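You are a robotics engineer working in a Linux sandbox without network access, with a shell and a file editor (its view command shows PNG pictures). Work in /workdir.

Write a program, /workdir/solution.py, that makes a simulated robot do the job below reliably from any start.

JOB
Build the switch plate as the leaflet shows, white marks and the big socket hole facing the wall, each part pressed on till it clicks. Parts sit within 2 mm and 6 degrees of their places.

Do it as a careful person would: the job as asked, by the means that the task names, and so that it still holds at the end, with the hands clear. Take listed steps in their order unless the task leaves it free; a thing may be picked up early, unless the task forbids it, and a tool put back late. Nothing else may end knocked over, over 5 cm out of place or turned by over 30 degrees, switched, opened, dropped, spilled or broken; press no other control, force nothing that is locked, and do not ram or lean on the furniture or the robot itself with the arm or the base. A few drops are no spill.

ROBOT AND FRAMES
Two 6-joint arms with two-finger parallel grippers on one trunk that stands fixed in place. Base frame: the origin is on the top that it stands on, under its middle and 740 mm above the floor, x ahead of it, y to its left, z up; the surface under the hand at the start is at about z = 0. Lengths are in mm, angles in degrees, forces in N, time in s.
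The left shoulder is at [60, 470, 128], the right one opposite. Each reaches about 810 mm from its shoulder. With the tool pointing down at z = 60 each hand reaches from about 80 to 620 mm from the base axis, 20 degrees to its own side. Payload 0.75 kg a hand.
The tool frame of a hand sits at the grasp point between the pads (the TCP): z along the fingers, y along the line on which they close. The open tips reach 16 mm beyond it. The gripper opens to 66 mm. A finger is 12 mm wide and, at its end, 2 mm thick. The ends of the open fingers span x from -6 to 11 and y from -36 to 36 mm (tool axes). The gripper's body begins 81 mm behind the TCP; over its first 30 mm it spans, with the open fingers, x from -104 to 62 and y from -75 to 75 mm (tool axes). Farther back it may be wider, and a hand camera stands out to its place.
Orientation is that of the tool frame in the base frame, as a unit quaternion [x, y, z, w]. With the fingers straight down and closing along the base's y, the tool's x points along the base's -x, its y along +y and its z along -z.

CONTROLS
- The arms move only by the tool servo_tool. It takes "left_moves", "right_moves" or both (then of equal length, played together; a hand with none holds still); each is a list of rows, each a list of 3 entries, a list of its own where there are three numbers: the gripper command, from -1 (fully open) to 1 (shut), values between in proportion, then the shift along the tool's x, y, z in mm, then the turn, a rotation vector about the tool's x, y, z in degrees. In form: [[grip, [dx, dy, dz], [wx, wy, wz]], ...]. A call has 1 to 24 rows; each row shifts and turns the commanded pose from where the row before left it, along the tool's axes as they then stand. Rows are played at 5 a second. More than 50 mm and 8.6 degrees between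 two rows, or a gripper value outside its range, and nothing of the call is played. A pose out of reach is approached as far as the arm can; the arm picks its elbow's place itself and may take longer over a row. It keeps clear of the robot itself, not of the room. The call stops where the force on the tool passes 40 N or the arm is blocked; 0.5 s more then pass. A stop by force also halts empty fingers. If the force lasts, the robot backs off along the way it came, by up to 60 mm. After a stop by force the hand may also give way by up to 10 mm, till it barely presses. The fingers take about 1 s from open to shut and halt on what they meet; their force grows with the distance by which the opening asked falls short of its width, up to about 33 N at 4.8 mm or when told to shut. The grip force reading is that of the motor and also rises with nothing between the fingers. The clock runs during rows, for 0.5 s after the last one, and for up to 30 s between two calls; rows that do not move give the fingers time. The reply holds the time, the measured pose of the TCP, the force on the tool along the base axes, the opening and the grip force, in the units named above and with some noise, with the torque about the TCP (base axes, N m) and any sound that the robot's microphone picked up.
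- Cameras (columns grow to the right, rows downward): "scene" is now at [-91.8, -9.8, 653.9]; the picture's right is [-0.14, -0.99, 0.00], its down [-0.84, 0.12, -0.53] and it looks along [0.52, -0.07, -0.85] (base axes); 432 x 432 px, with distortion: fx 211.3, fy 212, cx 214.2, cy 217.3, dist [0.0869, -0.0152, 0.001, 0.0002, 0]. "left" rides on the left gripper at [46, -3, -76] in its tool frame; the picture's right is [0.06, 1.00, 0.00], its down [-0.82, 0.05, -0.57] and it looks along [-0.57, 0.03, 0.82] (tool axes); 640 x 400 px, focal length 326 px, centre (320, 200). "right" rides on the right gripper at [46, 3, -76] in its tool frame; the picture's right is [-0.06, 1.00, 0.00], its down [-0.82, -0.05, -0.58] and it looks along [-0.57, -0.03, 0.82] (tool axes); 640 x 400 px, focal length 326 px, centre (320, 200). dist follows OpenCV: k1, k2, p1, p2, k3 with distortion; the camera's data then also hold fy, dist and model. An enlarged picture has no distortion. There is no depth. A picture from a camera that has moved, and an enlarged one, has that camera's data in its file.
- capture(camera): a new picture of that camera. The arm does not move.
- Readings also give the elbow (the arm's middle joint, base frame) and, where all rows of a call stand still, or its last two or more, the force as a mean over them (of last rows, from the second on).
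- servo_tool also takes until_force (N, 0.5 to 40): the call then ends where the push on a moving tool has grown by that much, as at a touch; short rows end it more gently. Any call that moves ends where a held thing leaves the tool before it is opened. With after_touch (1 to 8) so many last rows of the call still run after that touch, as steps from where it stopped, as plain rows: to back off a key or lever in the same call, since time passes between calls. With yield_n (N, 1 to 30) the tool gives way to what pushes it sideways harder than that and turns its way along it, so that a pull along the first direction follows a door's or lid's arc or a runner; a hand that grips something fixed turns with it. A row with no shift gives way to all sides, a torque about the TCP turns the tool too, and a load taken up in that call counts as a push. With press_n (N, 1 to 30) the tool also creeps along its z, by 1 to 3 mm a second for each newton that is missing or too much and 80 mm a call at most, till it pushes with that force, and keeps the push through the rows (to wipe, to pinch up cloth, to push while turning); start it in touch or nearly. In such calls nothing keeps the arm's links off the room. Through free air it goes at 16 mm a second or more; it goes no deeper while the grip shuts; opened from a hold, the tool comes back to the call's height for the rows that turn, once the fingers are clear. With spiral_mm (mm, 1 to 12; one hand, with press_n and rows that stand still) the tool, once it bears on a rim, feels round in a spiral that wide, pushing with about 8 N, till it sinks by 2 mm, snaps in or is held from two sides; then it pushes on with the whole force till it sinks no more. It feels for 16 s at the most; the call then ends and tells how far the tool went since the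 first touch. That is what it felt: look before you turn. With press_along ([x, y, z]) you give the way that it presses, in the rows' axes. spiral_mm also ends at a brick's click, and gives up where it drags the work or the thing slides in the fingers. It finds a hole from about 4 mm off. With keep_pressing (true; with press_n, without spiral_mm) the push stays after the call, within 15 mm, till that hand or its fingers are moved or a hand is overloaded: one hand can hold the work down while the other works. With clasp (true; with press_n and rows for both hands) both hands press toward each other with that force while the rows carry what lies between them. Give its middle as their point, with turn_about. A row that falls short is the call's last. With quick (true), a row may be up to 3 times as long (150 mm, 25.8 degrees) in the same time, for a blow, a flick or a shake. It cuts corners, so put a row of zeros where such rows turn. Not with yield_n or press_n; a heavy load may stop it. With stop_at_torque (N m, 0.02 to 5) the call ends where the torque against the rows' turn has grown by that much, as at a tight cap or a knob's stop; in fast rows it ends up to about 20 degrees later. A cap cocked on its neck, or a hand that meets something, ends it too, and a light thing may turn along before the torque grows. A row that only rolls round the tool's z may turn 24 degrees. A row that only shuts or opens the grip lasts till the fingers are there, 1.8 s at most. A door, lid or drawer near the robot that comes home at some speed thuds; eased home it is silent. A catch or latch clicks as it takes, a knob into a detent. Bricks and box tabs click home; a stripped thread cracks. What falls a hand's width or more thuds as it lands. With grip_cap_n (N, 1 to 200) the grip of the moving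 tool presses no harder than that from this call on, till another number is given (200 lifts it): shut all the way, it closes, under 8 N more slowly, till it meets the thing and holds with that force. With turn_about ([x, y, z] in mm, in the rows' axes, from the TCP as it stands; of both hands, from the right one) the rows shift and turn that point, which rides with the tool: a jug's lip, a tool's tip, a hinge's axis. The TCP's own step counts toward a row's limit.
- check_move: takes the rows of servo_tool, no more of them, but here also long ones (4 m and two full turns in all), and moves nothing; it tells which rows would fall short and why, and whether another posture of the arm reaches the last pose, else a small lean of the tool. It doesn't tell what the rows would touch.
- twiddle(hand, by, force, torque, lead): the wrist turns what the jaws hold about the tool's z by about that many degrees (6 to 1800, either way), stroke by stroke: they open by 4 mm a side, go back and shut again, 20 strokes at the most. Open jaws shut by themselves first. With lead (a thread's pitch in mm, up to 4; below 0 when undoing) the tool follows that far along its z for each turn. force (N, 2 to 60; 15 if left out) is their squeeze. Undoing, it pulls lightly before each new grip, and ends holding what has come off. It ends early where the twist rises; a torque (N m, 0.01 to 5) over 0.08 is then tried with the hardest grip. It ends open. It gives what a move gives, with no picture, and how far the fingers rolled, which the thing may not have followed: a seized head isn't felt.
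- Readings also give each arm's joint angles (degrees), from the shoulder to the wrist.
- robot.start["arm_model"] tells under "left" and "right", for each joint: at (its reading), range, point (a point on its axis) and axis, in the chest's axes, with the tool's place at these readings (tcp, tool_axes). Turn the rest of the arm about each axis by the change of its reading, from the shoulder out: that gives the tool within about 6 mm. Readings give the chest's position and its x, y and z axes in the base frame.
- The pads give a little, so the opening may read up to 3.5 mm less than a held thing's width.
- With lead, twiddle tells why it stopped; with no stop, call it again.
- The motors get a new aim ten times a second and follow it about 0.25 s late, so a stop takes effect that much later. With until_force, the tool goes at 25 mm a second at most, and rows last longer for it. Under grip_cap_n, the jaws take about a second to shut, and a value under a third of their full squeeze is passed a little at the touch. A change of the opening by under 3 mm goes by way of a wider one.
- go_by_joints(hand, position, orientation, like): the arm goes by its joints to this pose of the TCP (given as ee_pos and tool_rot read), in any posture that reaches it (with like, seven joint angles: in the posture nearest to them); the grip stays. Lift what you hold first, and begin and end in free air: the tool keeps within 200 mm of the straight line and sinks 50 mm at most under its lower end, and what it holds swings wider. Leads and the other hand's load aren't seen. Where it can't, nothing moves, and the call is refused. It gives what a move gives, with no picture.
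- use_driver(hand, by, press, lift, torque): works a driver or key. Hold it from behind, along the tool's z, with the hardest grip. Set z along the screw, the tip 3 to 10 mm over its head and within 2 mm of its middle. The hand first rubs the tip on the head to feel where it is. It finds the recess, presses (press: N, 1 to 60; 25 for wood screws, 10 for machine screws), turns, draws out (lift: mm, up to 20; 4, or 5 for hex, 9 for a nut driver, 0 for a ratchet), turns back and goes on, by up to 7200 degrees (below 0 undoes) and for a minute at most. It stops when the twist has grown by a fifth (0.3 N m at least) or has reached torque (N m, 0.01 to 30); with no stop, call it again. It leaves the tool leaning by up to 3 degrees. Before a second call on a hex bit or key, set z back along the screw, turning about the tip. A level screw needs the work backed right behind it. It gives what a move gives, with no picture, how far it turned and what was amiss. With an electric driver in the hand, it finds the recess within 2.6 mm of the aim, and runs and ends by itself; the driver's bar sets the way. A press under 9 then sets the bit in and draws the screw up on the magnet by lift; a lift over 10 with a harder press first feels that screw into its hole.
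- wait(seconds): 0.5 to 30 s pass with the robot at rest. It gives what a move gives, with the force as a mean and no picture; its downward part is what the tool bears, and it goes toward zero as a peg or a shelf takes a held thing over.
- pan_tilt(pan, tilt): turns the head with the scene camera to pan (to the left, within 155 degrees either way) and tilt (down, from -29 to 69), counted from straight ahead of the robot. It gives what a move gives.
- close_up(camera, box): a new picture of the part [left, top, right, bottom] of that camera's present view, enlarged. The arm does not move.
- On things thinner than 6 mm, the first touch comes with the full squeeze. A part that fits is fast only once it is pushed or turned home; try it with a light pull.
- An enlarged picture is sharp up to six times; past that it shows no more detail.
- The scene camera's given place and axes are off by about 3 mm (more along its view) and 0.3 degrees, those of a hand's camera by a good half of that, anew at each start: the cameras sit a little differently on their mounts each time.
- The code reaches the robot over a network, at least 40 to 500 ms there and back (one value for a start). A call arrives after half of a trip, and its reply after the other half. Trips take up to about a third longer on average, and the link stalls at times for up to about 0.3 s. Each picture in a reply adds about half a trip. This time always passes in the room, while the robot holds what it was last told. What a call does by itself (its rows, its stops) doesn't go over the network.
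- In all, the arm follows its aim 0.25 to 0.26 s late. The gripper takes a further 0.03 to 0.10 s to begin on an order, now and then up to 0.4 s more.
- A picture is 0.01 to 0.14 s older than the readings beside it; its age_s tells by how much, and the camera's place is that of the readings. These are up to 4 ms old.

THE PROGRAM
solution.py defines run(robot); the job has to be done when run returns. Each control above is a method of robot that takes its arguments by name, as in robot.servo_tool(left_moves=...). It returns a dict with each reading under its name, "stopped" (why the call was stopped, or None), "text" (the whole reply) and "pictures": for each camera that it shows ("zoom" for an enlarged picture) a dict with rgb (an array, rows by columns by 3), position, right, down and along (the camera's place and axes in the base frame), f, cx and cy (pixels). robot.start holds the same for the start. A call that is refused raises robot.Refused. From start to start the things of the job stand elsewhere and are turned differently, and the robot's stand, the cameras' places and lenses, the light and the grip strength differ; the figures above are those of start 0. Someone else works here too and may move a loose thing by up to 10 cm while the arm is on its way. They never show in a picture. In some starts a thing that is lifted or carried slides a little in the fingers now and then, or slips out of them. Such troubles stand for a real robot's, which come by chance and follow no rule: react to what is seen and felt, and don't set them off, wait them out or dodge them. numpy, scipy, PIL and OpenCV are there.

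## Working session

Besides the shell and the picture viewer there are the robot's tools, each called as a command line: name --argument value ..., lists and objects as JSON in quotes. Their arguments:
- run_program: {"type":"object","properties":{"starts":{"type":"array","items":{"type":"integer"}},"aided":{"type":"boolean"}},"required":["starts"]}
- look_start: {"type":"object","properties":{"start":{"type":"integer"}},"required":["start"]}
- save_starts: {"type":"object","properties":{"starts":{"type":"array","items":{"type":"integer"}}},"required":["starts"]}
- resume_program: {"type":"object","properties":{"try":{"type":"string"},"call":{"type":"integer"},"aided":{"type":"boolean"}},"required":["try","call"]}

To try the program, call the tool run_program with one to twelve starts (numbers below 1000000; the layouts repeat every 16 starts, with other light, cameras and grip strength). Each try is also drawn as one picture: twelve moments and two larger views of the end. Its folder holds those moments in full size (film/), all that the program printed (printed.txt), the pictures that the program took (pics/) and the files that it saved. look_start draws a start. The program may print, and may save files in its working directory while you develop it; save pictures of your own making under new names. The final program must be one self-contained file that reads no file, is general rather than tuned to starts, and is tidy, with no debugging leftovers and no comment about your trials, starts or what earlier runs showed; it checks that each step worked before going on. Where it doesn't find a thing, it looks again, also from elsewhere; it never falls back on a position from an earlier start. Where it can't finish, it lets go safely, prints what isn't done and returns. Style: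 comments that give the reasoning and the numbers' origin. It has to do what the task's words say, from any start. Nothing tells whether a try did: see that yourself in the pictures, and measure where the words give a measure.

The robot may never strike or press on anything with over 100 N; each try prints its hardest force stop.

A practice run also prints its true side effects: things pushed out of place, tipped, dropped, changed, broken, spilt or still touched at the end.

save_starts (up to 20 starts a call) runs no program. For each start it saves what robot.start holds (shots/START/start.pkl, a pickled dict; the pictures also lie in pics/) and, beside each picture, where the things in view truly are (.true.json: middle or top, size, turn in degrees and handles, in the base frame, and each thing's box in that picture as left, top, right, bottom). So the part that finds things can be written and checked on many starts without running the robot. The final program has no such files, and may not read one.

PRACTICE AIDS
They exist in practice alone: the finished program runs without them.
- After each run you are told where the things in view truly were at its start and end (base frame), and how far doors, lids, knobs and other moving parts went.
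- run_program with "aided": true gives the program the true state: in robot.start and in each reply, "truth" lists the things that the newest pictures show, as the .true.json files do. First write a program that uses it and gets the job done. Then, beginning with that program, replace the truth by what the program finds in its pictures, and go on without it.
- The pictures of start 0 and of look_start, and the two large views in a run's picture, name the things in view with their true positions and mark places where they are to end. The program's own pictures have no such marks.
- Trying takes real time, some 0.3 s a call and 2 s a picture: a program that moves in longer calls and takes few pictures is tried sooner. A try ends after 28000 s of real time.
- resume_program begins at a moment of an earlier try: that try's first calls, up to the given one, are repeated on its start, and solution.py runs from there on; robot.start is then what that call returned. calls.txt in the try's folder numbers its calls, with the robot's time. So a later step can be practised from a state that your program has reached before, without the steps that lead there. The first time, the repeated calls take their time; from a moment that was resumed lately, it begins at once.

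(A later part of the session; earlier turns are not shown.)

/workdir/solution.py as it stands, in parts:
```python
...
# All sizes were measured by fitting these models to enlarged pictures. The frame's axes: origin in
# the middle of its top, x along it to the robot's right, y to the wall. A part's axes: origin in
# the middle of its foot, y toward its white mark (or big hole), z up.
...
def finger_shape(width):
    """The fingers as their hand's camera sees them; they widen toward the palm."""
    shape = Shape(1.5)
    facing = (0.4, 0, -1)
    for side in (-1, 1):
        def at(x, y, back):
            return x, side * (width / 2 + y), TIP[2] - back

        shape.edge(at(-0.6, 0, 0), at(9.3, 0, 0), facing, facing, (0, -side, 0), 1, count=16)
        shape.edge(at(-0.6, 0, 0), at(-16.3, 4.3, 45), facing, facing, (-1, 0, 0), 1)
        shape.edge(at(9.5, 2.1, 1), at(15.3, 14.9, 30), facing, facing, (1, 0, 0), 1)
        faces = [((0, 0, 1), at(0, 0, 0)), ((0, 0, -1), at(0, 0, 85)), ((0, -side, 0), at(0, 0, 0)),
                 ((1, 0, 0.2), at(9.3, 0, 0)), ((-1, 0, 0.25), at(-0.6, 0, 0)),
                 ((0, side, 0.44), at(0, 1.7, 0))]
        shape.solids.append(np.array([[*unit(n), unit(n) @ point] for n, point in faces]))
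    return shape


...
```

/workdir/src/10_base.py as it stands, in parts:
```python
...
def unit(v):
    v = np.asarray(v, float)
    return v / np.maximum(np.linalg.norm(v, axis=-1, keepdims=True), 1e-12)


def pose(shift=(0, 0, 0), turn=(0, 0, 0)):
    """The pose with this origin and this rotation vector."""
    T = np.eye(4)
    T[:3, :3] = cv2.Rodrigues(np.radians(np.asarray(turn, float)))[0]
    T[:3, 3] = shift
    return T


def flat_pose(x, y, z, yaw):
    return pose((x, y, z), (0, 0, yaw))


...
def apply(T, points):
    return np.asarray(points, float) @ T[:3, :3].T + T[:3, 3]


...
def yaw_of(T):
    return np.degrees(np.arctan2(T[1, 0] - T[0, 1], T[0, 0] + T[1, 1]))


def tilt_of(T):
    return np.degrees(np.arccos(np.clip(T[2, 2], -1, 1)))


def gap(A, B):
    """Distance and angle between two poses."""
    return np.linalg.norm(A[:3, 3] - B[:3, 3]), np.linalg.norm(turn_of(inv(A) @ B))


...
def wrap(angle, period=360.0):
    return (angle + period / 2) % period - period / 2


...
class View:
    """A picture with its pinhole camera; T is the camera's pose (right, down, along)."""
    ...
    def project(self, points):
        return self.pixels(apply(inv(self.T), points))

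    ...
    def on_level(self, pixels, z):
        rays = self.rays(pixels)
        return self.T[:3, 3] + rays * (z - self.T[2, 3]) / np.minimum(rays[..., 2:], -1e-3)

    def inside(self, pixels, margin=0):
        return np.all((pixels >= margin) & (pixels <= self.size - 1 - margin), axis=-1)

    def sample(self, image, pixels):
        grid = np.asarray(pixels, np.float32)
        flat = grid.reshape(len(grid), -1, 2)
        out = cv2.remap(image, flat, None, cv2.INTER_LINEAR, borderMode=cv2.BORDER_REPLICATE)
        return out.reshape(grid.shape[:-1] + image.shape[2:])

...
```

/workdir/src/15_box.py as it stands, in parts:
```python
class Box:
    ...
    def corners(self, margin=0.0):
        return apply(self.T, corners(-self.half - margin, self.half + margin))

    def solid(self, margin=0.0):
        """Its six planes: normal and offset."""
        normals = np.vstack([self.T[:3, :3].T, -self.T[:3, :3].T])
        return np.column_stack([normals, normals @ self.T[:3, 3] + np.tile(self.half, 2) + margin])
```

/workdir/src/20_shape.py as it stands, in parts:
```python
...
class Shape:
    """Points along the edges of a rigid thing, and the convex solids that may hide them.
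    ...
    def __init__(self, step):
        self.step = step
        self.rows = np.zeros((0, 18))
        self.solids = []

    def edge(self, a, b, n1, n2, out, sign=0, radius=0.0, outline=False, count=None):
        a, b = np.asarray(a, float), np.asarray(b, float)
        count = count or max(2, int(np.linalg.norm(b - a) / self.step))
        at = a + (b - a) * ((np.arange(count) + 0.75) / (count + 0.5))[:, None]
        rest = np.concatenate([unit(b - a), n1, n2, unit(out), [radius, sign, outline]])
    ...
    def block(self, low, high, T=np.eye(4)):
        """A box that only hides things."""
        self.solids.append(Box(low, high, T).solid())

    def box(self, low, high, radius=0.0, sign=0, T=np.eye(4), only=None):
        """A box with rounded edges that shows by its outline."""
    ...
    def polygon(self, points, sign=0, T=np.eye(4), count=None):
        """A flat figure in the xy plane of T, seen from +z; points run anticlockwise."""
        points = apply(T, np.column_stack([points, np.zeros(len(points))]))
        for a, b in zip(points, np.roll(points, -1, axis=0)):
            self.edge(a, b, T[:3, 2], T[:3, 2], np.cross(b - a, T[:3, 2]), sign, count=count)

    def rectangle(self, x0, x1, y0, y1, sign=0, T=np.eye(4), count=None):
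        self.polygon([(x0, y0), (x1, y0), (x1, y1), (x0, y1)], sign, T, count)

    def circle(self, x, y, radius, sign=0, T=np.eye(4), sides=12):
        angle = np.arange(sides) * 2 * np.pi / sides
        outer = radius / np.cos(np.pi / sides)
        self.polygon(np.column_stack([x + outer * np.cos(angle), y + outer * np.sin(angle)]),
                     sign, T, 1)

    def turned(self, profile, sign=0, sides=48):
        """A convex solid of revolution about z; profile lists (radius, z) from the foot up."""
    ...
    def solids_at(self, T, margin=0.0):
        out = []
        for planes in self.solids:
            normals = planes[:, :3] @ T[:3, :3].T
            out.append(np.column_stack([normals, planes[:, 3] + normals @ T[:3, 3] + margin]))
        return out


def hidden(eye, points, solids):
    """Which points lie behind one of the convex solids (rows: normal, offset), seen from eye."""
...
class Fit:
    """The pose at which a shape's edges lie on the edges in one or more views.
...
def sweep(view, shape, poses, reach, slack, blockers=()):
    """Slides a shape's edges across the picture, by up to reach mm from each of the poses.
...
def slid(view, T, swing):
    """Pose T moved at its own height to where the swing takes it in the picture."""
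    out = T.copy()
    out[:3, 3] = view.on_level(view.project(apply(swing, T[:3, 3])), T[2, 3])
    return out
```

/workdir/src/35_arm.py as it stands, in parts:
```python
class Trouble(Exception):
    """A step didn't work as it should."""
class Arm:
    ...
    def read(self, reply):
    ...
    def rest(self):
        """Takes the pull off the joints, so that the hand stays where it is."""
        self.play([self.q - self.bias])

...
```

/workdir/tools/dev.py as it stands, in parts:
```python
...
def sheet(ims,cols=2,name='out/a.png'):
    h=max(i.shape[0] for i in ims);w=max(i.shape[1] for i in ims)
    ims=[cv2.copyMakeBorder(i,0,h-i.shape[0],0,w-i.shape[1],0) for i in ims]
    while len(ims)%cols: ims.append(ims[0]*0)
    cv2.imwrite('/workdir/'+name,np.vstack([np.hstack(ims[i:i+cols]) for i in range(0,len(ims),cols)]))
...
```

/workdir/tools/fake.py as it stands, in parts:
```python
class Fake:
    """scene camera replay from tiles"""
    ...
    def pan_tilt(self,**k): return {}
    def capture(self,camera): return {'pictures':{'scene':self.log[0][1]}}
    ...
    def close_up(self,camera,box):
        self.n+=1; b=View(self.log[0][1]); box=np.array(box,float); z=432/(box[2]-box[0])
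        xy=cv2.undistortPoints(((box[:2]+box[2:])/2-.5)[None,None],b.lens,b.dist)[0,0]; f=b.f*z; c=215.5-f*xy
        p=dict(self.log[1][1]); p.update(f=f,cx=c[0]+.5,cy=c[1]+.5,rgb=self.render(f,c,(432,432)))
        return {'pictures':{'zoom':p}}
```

```bash
cd /workdir && python3 - <<'E'
s=open('/workdir/src/20_shape.py').read()
s=s.replace('''        self.solids = []

    def edge''','''        self.solids = []
        self.bulk = []      # boxes (low, high) that the thing fills
        self.white = None   # points on its mark
        self.turns = (0,)   # the turns about z that leave its outline as it is

    def edge''')
open('/workdir/src/20_shape.py','w').write(s)
E
cat > src/25_things.py <<'E'

# ---------------------------------------------------------------- the things of the job
# All sizes were measured by fitting these models to enlarged pictures. The frame's axes: origin in
# the middle of its top, x along it to the robot's right, y to the wall. A part's axes: origin in
# the middle of its foot, y toward its white mark (or big hole), z up.

PITCH = 22.5          # width of one slot with its divider
FRAME_TOP = 46.0      # height of the frame's top over the table
BODY = 24.0           # a module's grey body, which goes into the slot, ends at this height
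HEAD = 35.0           # and its dark head, which stays out, at this one
RINGS = ((0, 10.3, 4.67), (9.4, -8.75, 3.74), (-9.4, -8.75, 3.74))  # socket holes: x, y, radius
FRAME_BULK = [((-116, -36, -33), (116, 36, 0)), ((-150, -65, -FRAME_TOP), (150, 65, -33))]


def frame_shape(coarse=False):
    shape = Shape(12 if coarse else 4)
    board = pose((0, 0, -33))
    shape.rectangle(-115.9, 115.9, -36, 36)
    shape.rectangle(-88.8, 88.8, -19.37, 19.37, 1)
    shape.polygon([(-13.2, -60.9), (13.2, -60.9), (0, -41.2)], 0, board, 6)
    shape.block((-115.9, -36, -33), (115.9, 36, -0.3))
    if coarse:
        shape.rectangle(-150, 150, -65, 65, 0, board)
        return shape
    for k, side in itertools.product((-2, -1, 0, 2, 3), (-1, 1)):
        x = k * PITCH + side * 1.25
        shape.edge((x, -18.5, 0), (x, 18.5, 0), (0, 0, 1), (0, 0, 1), (side, 0, 0), -1, count=14)
    for side in (-1, 1):
        shape.circle(side * 104.3, 0, 2.7, 1)
    return shape


def module_shape(form):
    shape = Shape(2)
    half = 10.75 if form == "switch" else 22.0
    shape.box((-half, -22, BODY), (half, 22, HEAD - 0.1), 0.8)
    shape.box((1.3 - half, -18.85, 0), (half - 1.3, 18.85, BODY + 2), 0.7)
    shape.bulk = [((-half, -22, BODY), (half, 22, HEAD)),
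                  ((1.3 - half, -18.85, 0), (half - 1.3, 18.85, BODY))]
    shape.turns = range(0, 360, 90)
    top = pose((0, 0, HEAD + 0.1))
    if form == "switch":
        rocker = pose((0, 0, 36.75), (2, 0, 0))
        shape.box((-9.55, -19.9, -4), (9.55, 19.9, 0), 0.7, 0, rocker)
        shape.rectangle(-5.97, 5.97, 11.8, 16.45, -1, rocker @ pose((0, 0, 0.15)), 8)
        shape.white, shape.turns = apply(rocker, corners((-4, 13.2, 0), (4, 15, 0))), (0, 180)
    elif form == "socket":
        shape.rectangle(-19.8, 19.8, -19.8, 19.8, -1, top, 12)
        for x, y, radius in RINGS:
            shape.circle(x, y, radius, -1, top)
            shape.circle(x, y, radius - 0.8, 1, top)
        shape.white = np.array([apply(flat_pose(x, y, HEAD, angle), (radius - 0.4, 0, 0))
                                for x, y, radius in RINGS for angle in range(0, 360, 30)])
    else:
        shape.rectangle(-19.6, -13.3, 15.25, 20.6, -1, top, 6)
        shape.turned([(3, HEAD), (3, 45), (2, 46)], -1, 24)
        shape.bulk.append(((-3, -3, HEAD), (3, 3, 46)))
        shape.white = corners((-18, 16.8, HEAD), (-15, 19, HEAD))
    return shape


def knob_shape():
    shape = Shape(1.5)
    shape.turned([(13.75, 0), (13.75, 1.5)], 1)
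    shape.turned([(13, 0.5), (13, 13.6), (11.4, 16)], 1)
    shape.rectangle(-1.15, 1.15, 1.8, 11.8, -1, pose((0, 0, 16.1)), 8)
    shape.bulk = [((-13, -13, 0), (13, 13, 16))]
    shape.white = np.array([(x, y, 16) for x in (-0.9, 0, 0.9) for y in range(4, 12)])
    shape.turns = range(0, 360, 3)
    return shape


def cover_shape():
    shape = Shape(4)
    shape.box((-122.5, -42, 0), (122.5, 42, 9), 3, 1)
    shape.solids.clear()  # the window lets the view through; the four rims hide things instead
    for side in (-1, 1):
        T = pose(turn=(0, 0, 90 - 90 * side))
        shape.block((91, -39, 0), (119.5, 39, 9), T)
        shape.block((-119.5, 22.6, 0), (119.5, 39, 9), T)
        for z, way in ((0, -1), (9, 1)):
            shape.edge((side * 91, -22.6, z), (side * 91, 22.6, z), (-side, 0, 0), (0, 0, way),
                       (-side, 0, way), 1, outline=True, count=20)
            shape.edge((-91, side * 22.6, z), (91, side * 22.6, z), (0, -side, 0), (0, 0, way),
                       (0, -side, way), 1, outline=True)
    shape.bulk = [((-122.5, 22.6, 0), (122.5, 42, 9)), ((-122.5, -42, 0), (122.5, -22.6, 9)),
                  ((91, -42, 0), (122.5, 42, 9)), ((-122.5, -42, 0), (-91, 42, 9))]
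    return shape


def leaflet_shape():
    """An A3 sheet that leans back by 27 degrees; the origin is the middle of its foot."""
    shape = Shape(12)
    shape.rectangle(-210, 210, 0, 297, -1, LEAFLET_LEAN)
    return shape


LEAFLET_LEAN = pose(turn=(63, 0, 0))
FRAME = frame_shape()
SHAPES = {"socket": module_shape("socket"), "switch": module_shape("switch"),
          "regulator": module_shape("regulator"), "knob": knob_shape(), "cover": cover_shape()}


class Thing:
    """A part, at the pose at which it was last seen. The name's last word is its form."""

    def __init__(self, name, T):
        self.name, self.form, self.T = name, name.split()[-1], T
        self.shape = SHAPES[self.form]

    def boxes(self, T=None):
        return [Box(*ends, self.T if T is None else T) for ends in self.shape.bulk]

    def outline(self, margin=0.0, T=None):
        return np.vstack([box.corners(margin) for box in self.boxes(T)])

    def middle(self):
        return self.outline().mean(axis=0)


def face_mark(view, shape, T):
    """Of the turns that fit a part's outline alike, the one that puts its mark on white."""
    poses = [T @ pose(turn=(0, 0, turn)) for turn in shape.turns]
    pixels = np.array([view.project(apply(P, shape.white)) for P in poses])
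    return poses[view.sample(view.log, pixels).mean(axis=(1, 2)).argmax()]


# The fingers in the tool's axes: their ends lie at z = 16 and reach from x = -0.6 to 9.3.
TIP = np.array([4.3, 0.0, 16.0])
OPEN = 66.0


def finger_shape(width):
    """The fingers as their hand's camera sees them; they widen toward the palm."""
    shape = Shape(1.5)
    facing = (0.4, 0, -1)
    for side in (-1, 1):
        def at(x, y, back):
            return x, side * (width / 2 + y), TIP[2] - back

        shape.edge(at(-0.6, 0, 0), at(9.3, 0, 0), facing, facing, (0, -side, 0), 1, count=16)
        shape.edge(at(-0.6, 0, 0), at(-16.3, 4.3, 45), facing, facing, (-1, 0, 0), 1)
        shape.edge(at(9.5, 2.1, 1), at(15.3, 14.9, 30), facing, facing, (1, 0, 0), 1)
        faces = [((0, 0, 1), at(0, 0, 0)), ((0, 0, -1), at(0, 0, 85)), ((0, -side, 0), at(0, 0, 0)),
                 ((1, 0, 0.2), at(9.3, 0, 0)), ((-1, 0, 0.25), at(-0.6, 0, 0)),
                 ((0, side, 0.44), at(0, 1.7, 0))]
        shape.solids.append(np.array([[*unit(n), unit(n) @ point] for n, point in faces]))
    return shape

E
cat > src/45_scene.py <<'E'

# ---------------------------------------------------------------- the table, from the head

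ON_TABLE = (9, 9, 0.01, 0.01, 0.01, 9)   # spread of a fit in which a thing stays level
FREE = (15, 15, 15, 10, 10, 10)          # and of one in which it doesn't


class Scene:
    """What the scene camera finds on the table: good to some 5 mm, the hand cameras do the rest."""

    # Pan and tilt of the head: the whole table, then to either side for a second look.
    GAZES = ((-10, 55), (-40, 55), (25, 55), (-10, 68))

    def __init__(self, robot):
        self.robot = robot
        self.gaze = self.view = self.frame = None
        self.loose, self.built, self.strange = [], [], []
        self.fixtures = list(ROBOT_BULK)

    def look(self, gaze):
        if gaze != self.gaze:
            self.robot.pan_tilt(pan=gaze[0], tilt=gaze[1])
            self.robot.wait(seconds=0.5)
        self.gaze, self.zooms = gaze, []
        self.view = View(self.robot.capture(camera="scene")["pictures"]["scene"])

    def zoom(self, points):
        for view in self.zooms:
            if view.f > 5 * self.view.f and view.inside(view.project(points)).all():
                return view
        self.zooms.append(self.view.close_up(self.robot, "scene", points))
        return self.zooms[-1]

    def boxes(self, without=None):
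        things = [thing for thing in self.loose + self.built if thing is not without]
        return self.fixtures + self.strange + [box for thing in things for box in thing.boxes()]

    def solids(self, without=None):
        """What may hide a thing from a camera."""
        things = [thing for thing in self.loose + self.built if thing is not without]
        return [solid for thing in things for solid in thing.shape.solids_at(thing.T, 0.3)]

    def find_fixtures(self):
        for gaze in self.GAZES:
            self.look(gaze)
            self.frame = self.find_frame()
            if self.frame is not None:
                self.fixtures += [Box(*ends, self.frame) for ends in FRAME_BULK]
                self.fixtures += self.find_leaflet() + self.find_bin()
                return
        raise Trouble("the frame is nowhere to be seen")

    def find_frame(self):
        grid = itertools.product(range(120, 560, 80), range(-380, 260, 80), range(-118, -60, 7))
        ranked = sweep(self.view, frame_shape(coarse=True),
                       [flat_pose(x, y, FRAME_TOP, yaw) for x, y, yaw in grid], 50, 5)
        for _, T, swing in ranked[:4]:
            T = slid(self.view, T, swing)
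            view = self.zoom(Box((-116, -65, -33), (116, 36, 0), T).corners(20))
            best = sweep(view, FRAME, [T @ pose(turn=(0, 0, a)) for a in range(-8, 9, 2)], 20, 2)[0]
            T = Fit([view], FRAME, slid(view, *best[1:]), ON_TABLE, (4, 2, 1.5, 1)).T
            if Fit([view], FRAME, T, FREE, (2, 1.5, 1)).share > 0.7:
                return flat_pose(*T[:3, 3], yaw_of(T))
        return None

    def find_leaflet(self):
        shape = leaflet_shape()
        grid = itertools.product(range(420, 780, 60), range(-320, 160, 60), range(-110, -69, 4))
        score, T, swing = sweep(self.view, shape, [flat_pose(x, y, 0, a) for x, y, a in grid], 40, 5)[0]
        T = Fit([self.view], shape, slid(self.view, T, swing), ON_TABLE, (12, 8)).T
        return [Box((-213, -5, -130), (213, 300, 3), T @ LEAFLET_LEAN)] if score > 0.6 else []

    def find_bin(self):
        """The yellow bin stands where the table, and a spot 60 mm above it, both look yellow."""
        tint = self.view.log[..., 1] - self.view.log[..., 2]
        yellow = (tint - np.median(tint) > 0.45).astype(np.uint8)
        count, labels, stats, _ = cv2.connectedComponentsWithStats(yellow)
        if count < 2:
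            return []
        largest = labels == 1 + stats[1:, cv2.CC_STAT_AREA].argmax()
        hull = cv2.convexHull(cv2.findNonZero(largest.astype(np.uint8)))
        yellow = cv2.fillConvexPoly(np.zeros_like(yellow), hull, 1)
        cells = np.dstack(np.meshgrid(range(0, 900, 5), range(-700, 700, 5), 0.0))
        low, high = (self.view.sample(yellow, self.view.project(cells + (0, 0, z))) for z in (0, 60))
        foot = cells[(low > 0) & (high > 0)]
        if len(foot) < 200:
            return []
        # Behind the bin the table is hidden, so its 150 x 235 x 125 mm count from the near corner.
        x = foot[:, 0].min()
        y = min(foot[foot[:, 0] < x + 60, 1], key=abs)
        return [Box((-15, -85, 0), (245, 85, 128), pose((x, y + 70 * np.sign(y), 0)))]

    def dark_pixels(self, boxes):
        """The pixels much darker than the table around them, except those of the boxes."""
        wood = cv2.morphologyEx(self.view.rgb, cv2.MORPH_CLOSE, np.ones((25, 25), np.uint8))
        # Red and green are what the rockers' colours lack and the wooden things don't.
        ratio = ((self.view.rgb + 5.0) / (cv2.medianBlur(wood, 21) + 5.0))[..., :2].min(axis=2)
        pixels = np.argwhere(ratio < 0.58)[:, ::-1]
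        x, y, _ = self.view.on_level(pixels, 15).T
        return self.outside(pixels[(x > -70) & (x < 800) & (np.abs(y) < 680)], boxes, 6)

    def outside(self, pixels, boxes, margin):
        solids = [box.solid(margin) for box in boxes]
        return pixels[~hidden(self.view.T[:3, 3], self.view.on_level(pixels, 0), solids)]

    def unchanged(self, earlier, points):
        """Whether the picture around the points is still as in an earlier view."""
        if gap(earlier.T, self.view.T)[1] > 0.05:
            return False
        pixels = self.view.project(points)
        (left, top), (right, bottom) = np.clip(
            [pixels.min(axis=0) - 2, pixels.max(axis=0) + 3], 0, None).astype(int)
        change = cv2.blur(self.view.log - earlier.log, (3, 3))
        change = change[top:bottom, left:right] - np.median(change, axis=(0, 1))
        return change.size > 0 and np.abs(change).max() < 0.15

    def survey(self, arms, gaze=GAZES[0], afresh=False):
        """Brings the list of loose parts up to date; only what has changed is looked at closely."""
        earlier = self.view
        self.look(gaze)
        self.loose = [t for t in self.loose if not afresh and self.unchanged(earlier, t.outline())]
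        self.strange = [b for b in self.strange if not afresh and self.unchanged(earlier, b.corners())]
        pixels = self.dark_pixels(self.boxes() + [box for arm in arms for box in arm.boxes(25)])
        if not any(thing.form == "cover" for thing in self.loose + self.built):
            self.loose += self.find_cover(pixels)
        for _ in range(16):
            pixels = self.outside(pixels, self.boxes(), 8)
            dense = np.zeros(self.view.rgb.shape[:2], np.float32)
            dense[pixels[:, 1], pixels[:, 0]] = 1
            _, peak, _, pixel = cv2.minMaxLoc(cv2.GaussianBlur(dense, (0, 0), self.view.f / 70))
            if peak < 0.2:
                break
            spot = self.view.on_level(pixel, 18)
            thing = recognise(self.zoom(corners(spot - 45, spot + 45)), spot, self.solids())
            if thing:
                self.loose.append(thing)
                pixels = pixels[np.linalg.norm(pixels - pixel, axis=1) > 2]
            else:
                self.strange.append(Box(spot - (28, 28, 18), spot + (28, 28, 24)))

    def find_cover(self, pixels):
        mask = np.zeros(self.view.rgb.shape[:2], np.uint8)
        mask[pixels[:, 1], pixels[:, 0]] = 1
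        count, labels = cv2.connectedComponents(cv2.dilate(mask, np.ones((3, 3), np.uint8)))
        shape, behind = SHAPES["cover"], [Box(*FRAME_BULK[0], self.frame).solid(1)]
        for label in range(1, count):
            spots = self.view.on_level(pixels[labels[pixels[:, 1], pixels[:, 0]] == label], 18)
            (x, y), sides, _ = cv2.minAreaRect(spots[:, :2].astype(np.float32))
            if max(sides) < 150:
                continue
            poses = [flat_pose(x, y, 10, yaw) for yaw in range(0, 180, 4)]
            T = slid(self.view, *sweep(self.view, shape, poses, 60, 5, behind)[0][1:])
            view = self.zoom(Thing("cover", T).outline(20))
            poses = [T @ pose(turn=turn) for turn in
                     itertools.product(range(-16, 17, 8), range(-8, 9, 4), range(-8, 9, 2))]
            fits = [Fit([view], shape, slid(view, *found[1:]), (9, 9, 5, 6, 4, 4), (5, 3, 2, 1.2), behind)
                    for found in sweep(view, shape, poses, 20, 2.5, behind)[:4]]
            best = max(fits, key=lambda fit: fit.share)
            if best.share > 0.55:
                return [Thing("cover", best.T)]
        return []


def recognise(view, spot, blockers, forms=("socket", "switch", "regulator", "knob"), reach=25):
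    """The part that stands near the spot, or None."""
    fits = {}
    for form in forms:
        shape = SHAPES[form]
        poses = [flat_pose(*spot[:2], 0, yaw) for yaw in range(0, 360, 30 if form == "knob" else 9)]
        for _, T, swing in sweep(view, shape, poses, reach, 1.6, blockers)[:2]:
            T = Fit([view], shape, slid(view, T, swing), ON_TABLE, (3, 2), blockers).T
            fits[Fit([view], shape, face_mark(view, shape, T), ON_TABLE, (1.5, 1), blockers)] = form
    best = max(fits, key=lambda fit: fit.share, default=None)
    if DEBUG is not None: DEBUG.append((spot, [(f[:3], round(k.share, 2)) for k, f in fits.items()]))
    if best is None or best.share < 0.62:
        return None
    colour = rocker_colour(view, best.T) + " " if fits[best] == "switch" else ""
    return Thing(colour + fits[best], best.T)


def rocker_colour(view, T):
    """The colour of a switch; its white mark tells the colour of the light."""
    rocker, mark = (view.sample(view.log, view.project(apply(T, points))).mean(axis=0)
                    for points in (corners((-5, -14, 36.5), (5, 5, 36.5)), SHAPES["switch"].white))
    red, green, blue = rocker - mark
    return "red" if red - green > 0.3 else "blue" if blue - red > 0.3 else "black"

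E
cat > src/05_debug.py <<'E'
DEBUG = None
E
cat > src/32_bulk.py <<'E'

# The robot's fixed parts, measured in the scene picture: the camera's pole, which leans back from
# its foot, and each arm's plate and turret.
ROBOT_BULK = [Box((-48, -48, 0), (48, 48, 14)), Box((-250, -36, 0), (34, 36, 700))] + [
    Box(*ends, pose((60, y, 0))) for y in (-470, 470)
    for ends in (((-260, -104, 0), (104, 104, 24)), ((-260, -72, 0), (72, 72, 160)))]

E
cat > /tmp/a.py <<'E'
exec(open('/workdir/tools/dev.py').read()); exec(open('/workdir/tools/fake.py').read())
import time
class A:
    def __init__(s,y): s.y=y
    def boxes(s,m): return [Box((-50,s.y-100,210),(440,s.y+100,600))]
ims=[]
for s in range(16):
    r=Fake(s); r.wait=lambda **k:0; t0=time.time(); DEBUG=[]
    sc=Scene(r); sc.find_fixtures(); sc.survey([A(470),A(-470)])
    out=[]
    for t in r.truth:
        c=[x for x in sc.loose if x.name in t['name'] and 'rest' not in t['name']]
        if 'bin' in t['name']: out.append('bin'+str((sc.fixtures[-1].T[:2,3]-t['centre'][:2]).round().astype(int).tolist()))
        if not any(k in t['name'] for k in ('module','knob','cover plate')): continue
        if not c: out.append('MISSING '+t['name']); continue
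        x=min(c,key=lambda x:np.linalg.norm(x.T[:2,3]-t['centre'][:2])); d=np.linalg.norm(x.T[:2,3]-t['centre'][:2]); a=wrap(yaw_of(x.T)-t['yaw'],180 if x.form=='cover' else 360)
        out.append(f"{x.name[:3]} {d:.0f}/{a:.0f}"+(f" t{tilt_of(x.T):.0f}/{t['tilt']} z{x.T[2,3]+4.5-t['centre'][2]:.0f}" if x.form=='cover' else ''))
    print(s,r.n,round(time.time()-t0,1),len(sc.loose),*out,[b.T[:2,3].round().tolist() for b in sc.strange])
    print('    ',[(max(d,key=lambda k:k[1])[0],*[int(100*x) for x in sorted({f:max(v for g,v in d if g==f) for f,_ in d}.values())[::-1][:2]]) for sp,d in DEBUG if d])
    im=sc.view.rgb[...,::-1].copy(); px=np.argwhere(np.ones((432,432)))[:,::-1]; m=np.ones((432,432),np.uint8); o=sc.outside(px,sc.boxes(),0); m[o[:,1],o[:,0]]=0
    im=cv2.resize(im,None,fx=2,fy=2); cv2.drawContours(im,cv2.findContours(cv2.resize(m,None,fx=2,fy=2),cv2.RETR_LIST,1)[0],-1,(0,255,0),1); ims.append(im[170:720])
sheet([ims[i] for i in (0,8,9,13)])
E
python3 /tmp/a.py
```

```text
0 1 0.8 0 MISSING socket module MISSING red switch module MISSING blue switch module MISSING fan regulator module MISSING black switch module MISSING black switch module MISSING fan knob MISSING cover plate bin[5, 10] []
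     []
1 1 0.7 0 MISSING socket module MISSING red switch module MISSING blue switch module MISSING fan regulator module MISSING black switch module MISSING black switch module MISSING fan knob MISSING cover plate bin[-5, 0] []
     []
2 1 0.7 0 MISSING socket module MISSING red switch module MISSING blue switch module MISSING fan regulator module MISSING black switch module MISSING black switch module MISSING fan knob MISSING cover plate []
     []
3 1 0.8 0 MISSING socket module MISSING red switch module MISSING blue switch module MISSING fan regulator module MISSING black switch module MISSING black switch module MISSING fan knob MISSING cover plate bin[5, 10] []
     []
4 1 0.8 0 MISSING socket module MISSING red switch module MISSING blue switch module MISSING fan regulator module MISSING black switch module MISSING black switch module MISSING fan knob MISSING cover plate []
     []
5 1 0.8 0 MISSING socket module MISSING red switch module MISSING blue switch module MISSING fan regulator module MISSING black switch module MISSING black switch module MISSING fan knob MISSING cover plate []
     []
6 1 0.8 0 MISSING socket module MISSING red switch module MISSING blue switch module MISSING fan regulator module MISSING black switch module MISSING black switch module MISSING fan knob MISSING cover plate []
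     []
7 1 0.8 0 MISSING socket module MISSING red switch module MISSING blue switch module MISSING fan regulator module MISSING black switch module MISSING black switch module MISSING fan knob MISSING cover plate []
     []
8 1 0.8 0 MISSING socket module MISSING red switch module MISSING blue switch module MISSING fan regulator module MISSING black switch module MISSING black switch module MISSING fan knob MISSING cover plate []
     []
9 1 0.8 0 MISSING socket module MISSING red switch module MISSING blue switch module MISSING fan regulator module MISSING black switch module MISSING black switch module MISSING fan knob MISSING cover plate bin[10, 0] []
     []
10 1 0.8 0 MISSING socket module MISSING red switch module MISSING blue switch module MISSING fan regulator module MISSING black switch module MISSING black switch module MISSING fan knob MISSING cover plate bin[0, 0] []
     []
11 1 0.8 0 MISSING socket module MISSING red switch module MISSING blue switch module MISSING fan regulator module MISSING black switch module MISSING black switch module MISSING fan knob MISSING cover plate []
     []
12 1 0.7 0 MISSING socket module MISSING red switch module MISSING blue switch module MISSING fan regulator module MISSING black switch module MISSING black switch module MISSING fan knob MISSING cover plate bin[0, 10] []
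     []
13 1 0.8 0 MISSING socket module MISSING red switch module MISSING blue switch module MISSING fan regulator module MISSING black switch module MISSING black switch module MISSING fan knob MISSING cover plate []
     []
14 1 0.7 0 MISSING socket module MISSING red switch module MISSING blue switch module MISSING fan regulator module MISSING black switch module MISSING black switch module MISSING fan knob MISSING cover plate []
     []
15 1 0.8 0 MISSING socket module MISSING red switch module MISSING blue switch module MISSING fan regulator module MISSING black switch module MISSING black switch module MISSING fan knob MISSING cover plate []
     []
```

```bash
cd /workdir && cat > src/32_bulk.py <<'E'

# The robot's fixed parts, measured in the scene picture: the camera's pole, which leans back from
# its foot, and each arm's plate and turret.
ROBOT_BULK = [Box((-55, -55, 0), (55, 55, 14)), Box((-42, -42, 0), (42, 42, 70)),
              Box((-32, -32, 0), (32, 32, 420), pose((0, 0, 30), (0, -28, 0)))] + [
    Box(*ends, pose((60, y, 0))) for y in (-470, 470)
    for ends in (((-260, -104, 0), (104, 104, 24)), ((-260, -72, 0), (72, 72, 160)))]

E
python3 /tmp/a.py
```

```text
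0 9 5.4 8 soc 5/0 red 4/-0 blu 2/-0 reg 2/0 bla 5/0 bla 3/1 kno 3/6 cov 4/0 t14/14 z3 bin[5, 10] []
     [('soc', 94, 70), ('reg', 99, 56), ('swi', 94, 41), ('swi', 90, 41), ('swi', 84, 43), ('swi', 100, 45), ('kno', 68, 23)]
1 7 5.6 8 soc 6/-0 red 5/-1 blu 4/-0 reg 4/-0 bla 6/-0 bla 4/-0 kno 5/-1 cov 3/0 t6/6 z-4 bin[-5, 0] []
     [('reg', 100, 65), ('soc', 97, 76), ('swi', 99, 39), ('swi', 99, 52), ('swi', 92, 54), ('swi', 99, 47), ('kno', 94, 28)]
2 6 5.6 8 soc 3/-1 red 2/0 blu 2/0 reg 3/-0 bla 0/-0 bla 3/-1 kno 2/1 cov 3/-0 t5/4 z-3 []
     [('reg', 100, 65), ('soc', 99, 82), ('swi', 96, 42), ('swi', 99, 41), ('swi', 99, 43), ('swi', 94, 45), ('kno', 91, 22)]
3 7 4.6 8 soc 1/-0 red 2/1 blu 2/1 reg 2/-0 bla 2/1 bla 3/-0 kno 1/-1 cov 3/1 t0/0 z3 bin[5, 10] []
     [('soc', 98, 82), ('swi', 92, 36), ('reg', 99, 68), ('swi', 98, 43), ('swi', 97, 40), ('kno', 77, 24), ('swi', 97, 50)]
4 7 5.5 8 soc 7/-0 red 11/-1 blu 6/-0 reg 6/0 bla 7/-1 bla 8/-0 kno 6/-2 cov 6/-0 t5/3 z2 []
     [('reg', 92, 57), ('soc', 99, 70), ('swi', 95, 39), ('swi', 95, 52), ('swi', 99, 46), ('kno', 89, 26), ('swi', 91, 52)]
5 9 5.6 8 soc 2/0 red 5/0 blu 2/-0 reg 6/1 bla 2/1 bla 7/-0 kno 2/-3 cov 4/-0 t0/0 z3 [[723.0, -533.0]]
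     [('soc', 98, 79), ('reg', 100, 64), ('swi', 96, 38), ('swi', 100, 41), ('swi', 93, 50), ('kno', 74, 16), ('swi', 90, 46), ('kno', 56, 38)]
6 9 5.5 8 soc 8/1 red 7/1 blu 5/0 reg 5/1 bla 6/0 bla 7/1 kno 9/-2 cov 9/1 t4/4 z4 [[458.0, -228.0]]
     [('soc', 93, 78), ('reg', 99, 66), ('swi', 99, 38), ('swi', 91, 47), ('swi', 99, 37), ('swi', 100, 47), ('kno', 70, 22), ('swi', 45, 34)]
7 10 5.3 8 soc 12/0 red 11/-1 blu 13/-0 reg 12/0 bla 13/-0 bla 12/0 kno 11/-3 cov 13/-0 t1/0 z-3 [[720.0, -538.0]]
     [('soc', 98, 53), ('reg', 91, 62), ('swi', 97, 45), ('swi', 98, 45), ('swi', 100, 43), ('swi', 99, 45), ('kno', 85, 21), ('kno', 56, 41)]
8 7 4.1 7 soc 3/-0 MISSING red switch module blu 3/-1 reg 1/-0 bla 1/-0 bla 1/-0 kno 2/-3 cov 3/-0 t12/10 z-2 []
     [('soc', 100, 69), ('reg', 94, 64), ('swi', 99, 38), ('swi', 98, 39), ('swi', 100, 47), ('kno', 77, 27)]
9 9 4.9 8 soc 2/-0 red 1/-0 blu 5/-0 reg 1/-0 bla 5/-1 bla 2/-0 kno 7/0 cov 7/-0 t4/4 z-4 bin[10, 0] []
     [('soc', 92, 47), ('reg', 88, 55), ('swi', 99, 42), ('swi', 100, 40), ('swi', 90, 34), ('swi', 95, 54), ('kno', 93, 21)]
10 7 5.1 8 soc 7/-1 red 8/0 blu 6/-1 reg 7/-0 bla 7/-1 bla 7/0 kno 5/2 cov 5/0 t0/0 z-3 bin[0, 0] []
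     [('soc', 93, 73), ('reg', 100, 65), ('swi', 99, 44), ('swi', 97, 43), ('swi', 100, 54), ('kno', 87, 21), ('swi', 98, 52)]
11 8 4.5 8 soc 4/-0 red 1/1 blu 2/-0 reg 2/-0 bla 1/-0 bla 1/0 kno 2/-4 cov 3/0 t11/10 z-1 []
     [('soc', 88, 70), ('swi', 94, 42), ('swi', 91, 43), ('reg', 100, 63), ('swi', 98, 42), ('swi', 85, 43), ('kno', 78, 19)]
12 10 5.6 7 soc 6/0 red 4/-0 blu 6/0 reg 5/1 bla 6/1 bla 5/0 MISSING fan knob cov 5/0 t6/6 z0 bin[0, 10] [[550.0, -481.0], [105.0, 304.0], [343.0, -165.0]]
     [('soc', 98, 77), ('swi', 94, 33), ('reg', 99, 56), ('kno', 41, 32), ('kno', 55, 13), ('swi', 97, 46), ('swi', 98, 60), ('swi', 98, 44), ('swi', 47, 38)]
13 9 5.4 8 soc 2/1 red 2/0 blu 2/-0 reg 2/-0 bla 2/0 bla 2/1 kno 2/-3 cov 2/1 t5/5 z-1 [[715.0, -524.0]]
     [('soc', 95, 76), ('reg', 100, 60), ('swi', 98, 38), ('swi', 98, 43), ('swi', 98, 48), ('swi', 93, 44), ('kno', 54, 41), ('kno', 94, 22)]
14 6 6.2 8 soc 5/0 red 3/-0 blu 7/-0 reg 4/0 bla 6/0 bla 3/-0 kno 6/3 cov 4/-0 t1/0 z2 [[717.0, -528.0]]
     [('soc', 97, 75), ('reg', 100, 66), ('swi', 100, 41), ('swi', 94, 50), ('swi', 100, 44), ('swi', 96, 50), ('kno', 95, 32), ('kno', 51, 42)]
15 9 4.9 8 soc 3/-0 red 3/-0 blu 3/1 reg 4/-0 bla 4/0 bla 3/0 kno 3/-3 cov 3/-0 t3/3 z-1 []
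     [('soc', 100, 80), ('reg', 99, 69), ('swi', 99, 42), ('swi', 93, 44), ('swi', 89, 48), ('kno', 68, 19), ('swi', 99, 47)]
```

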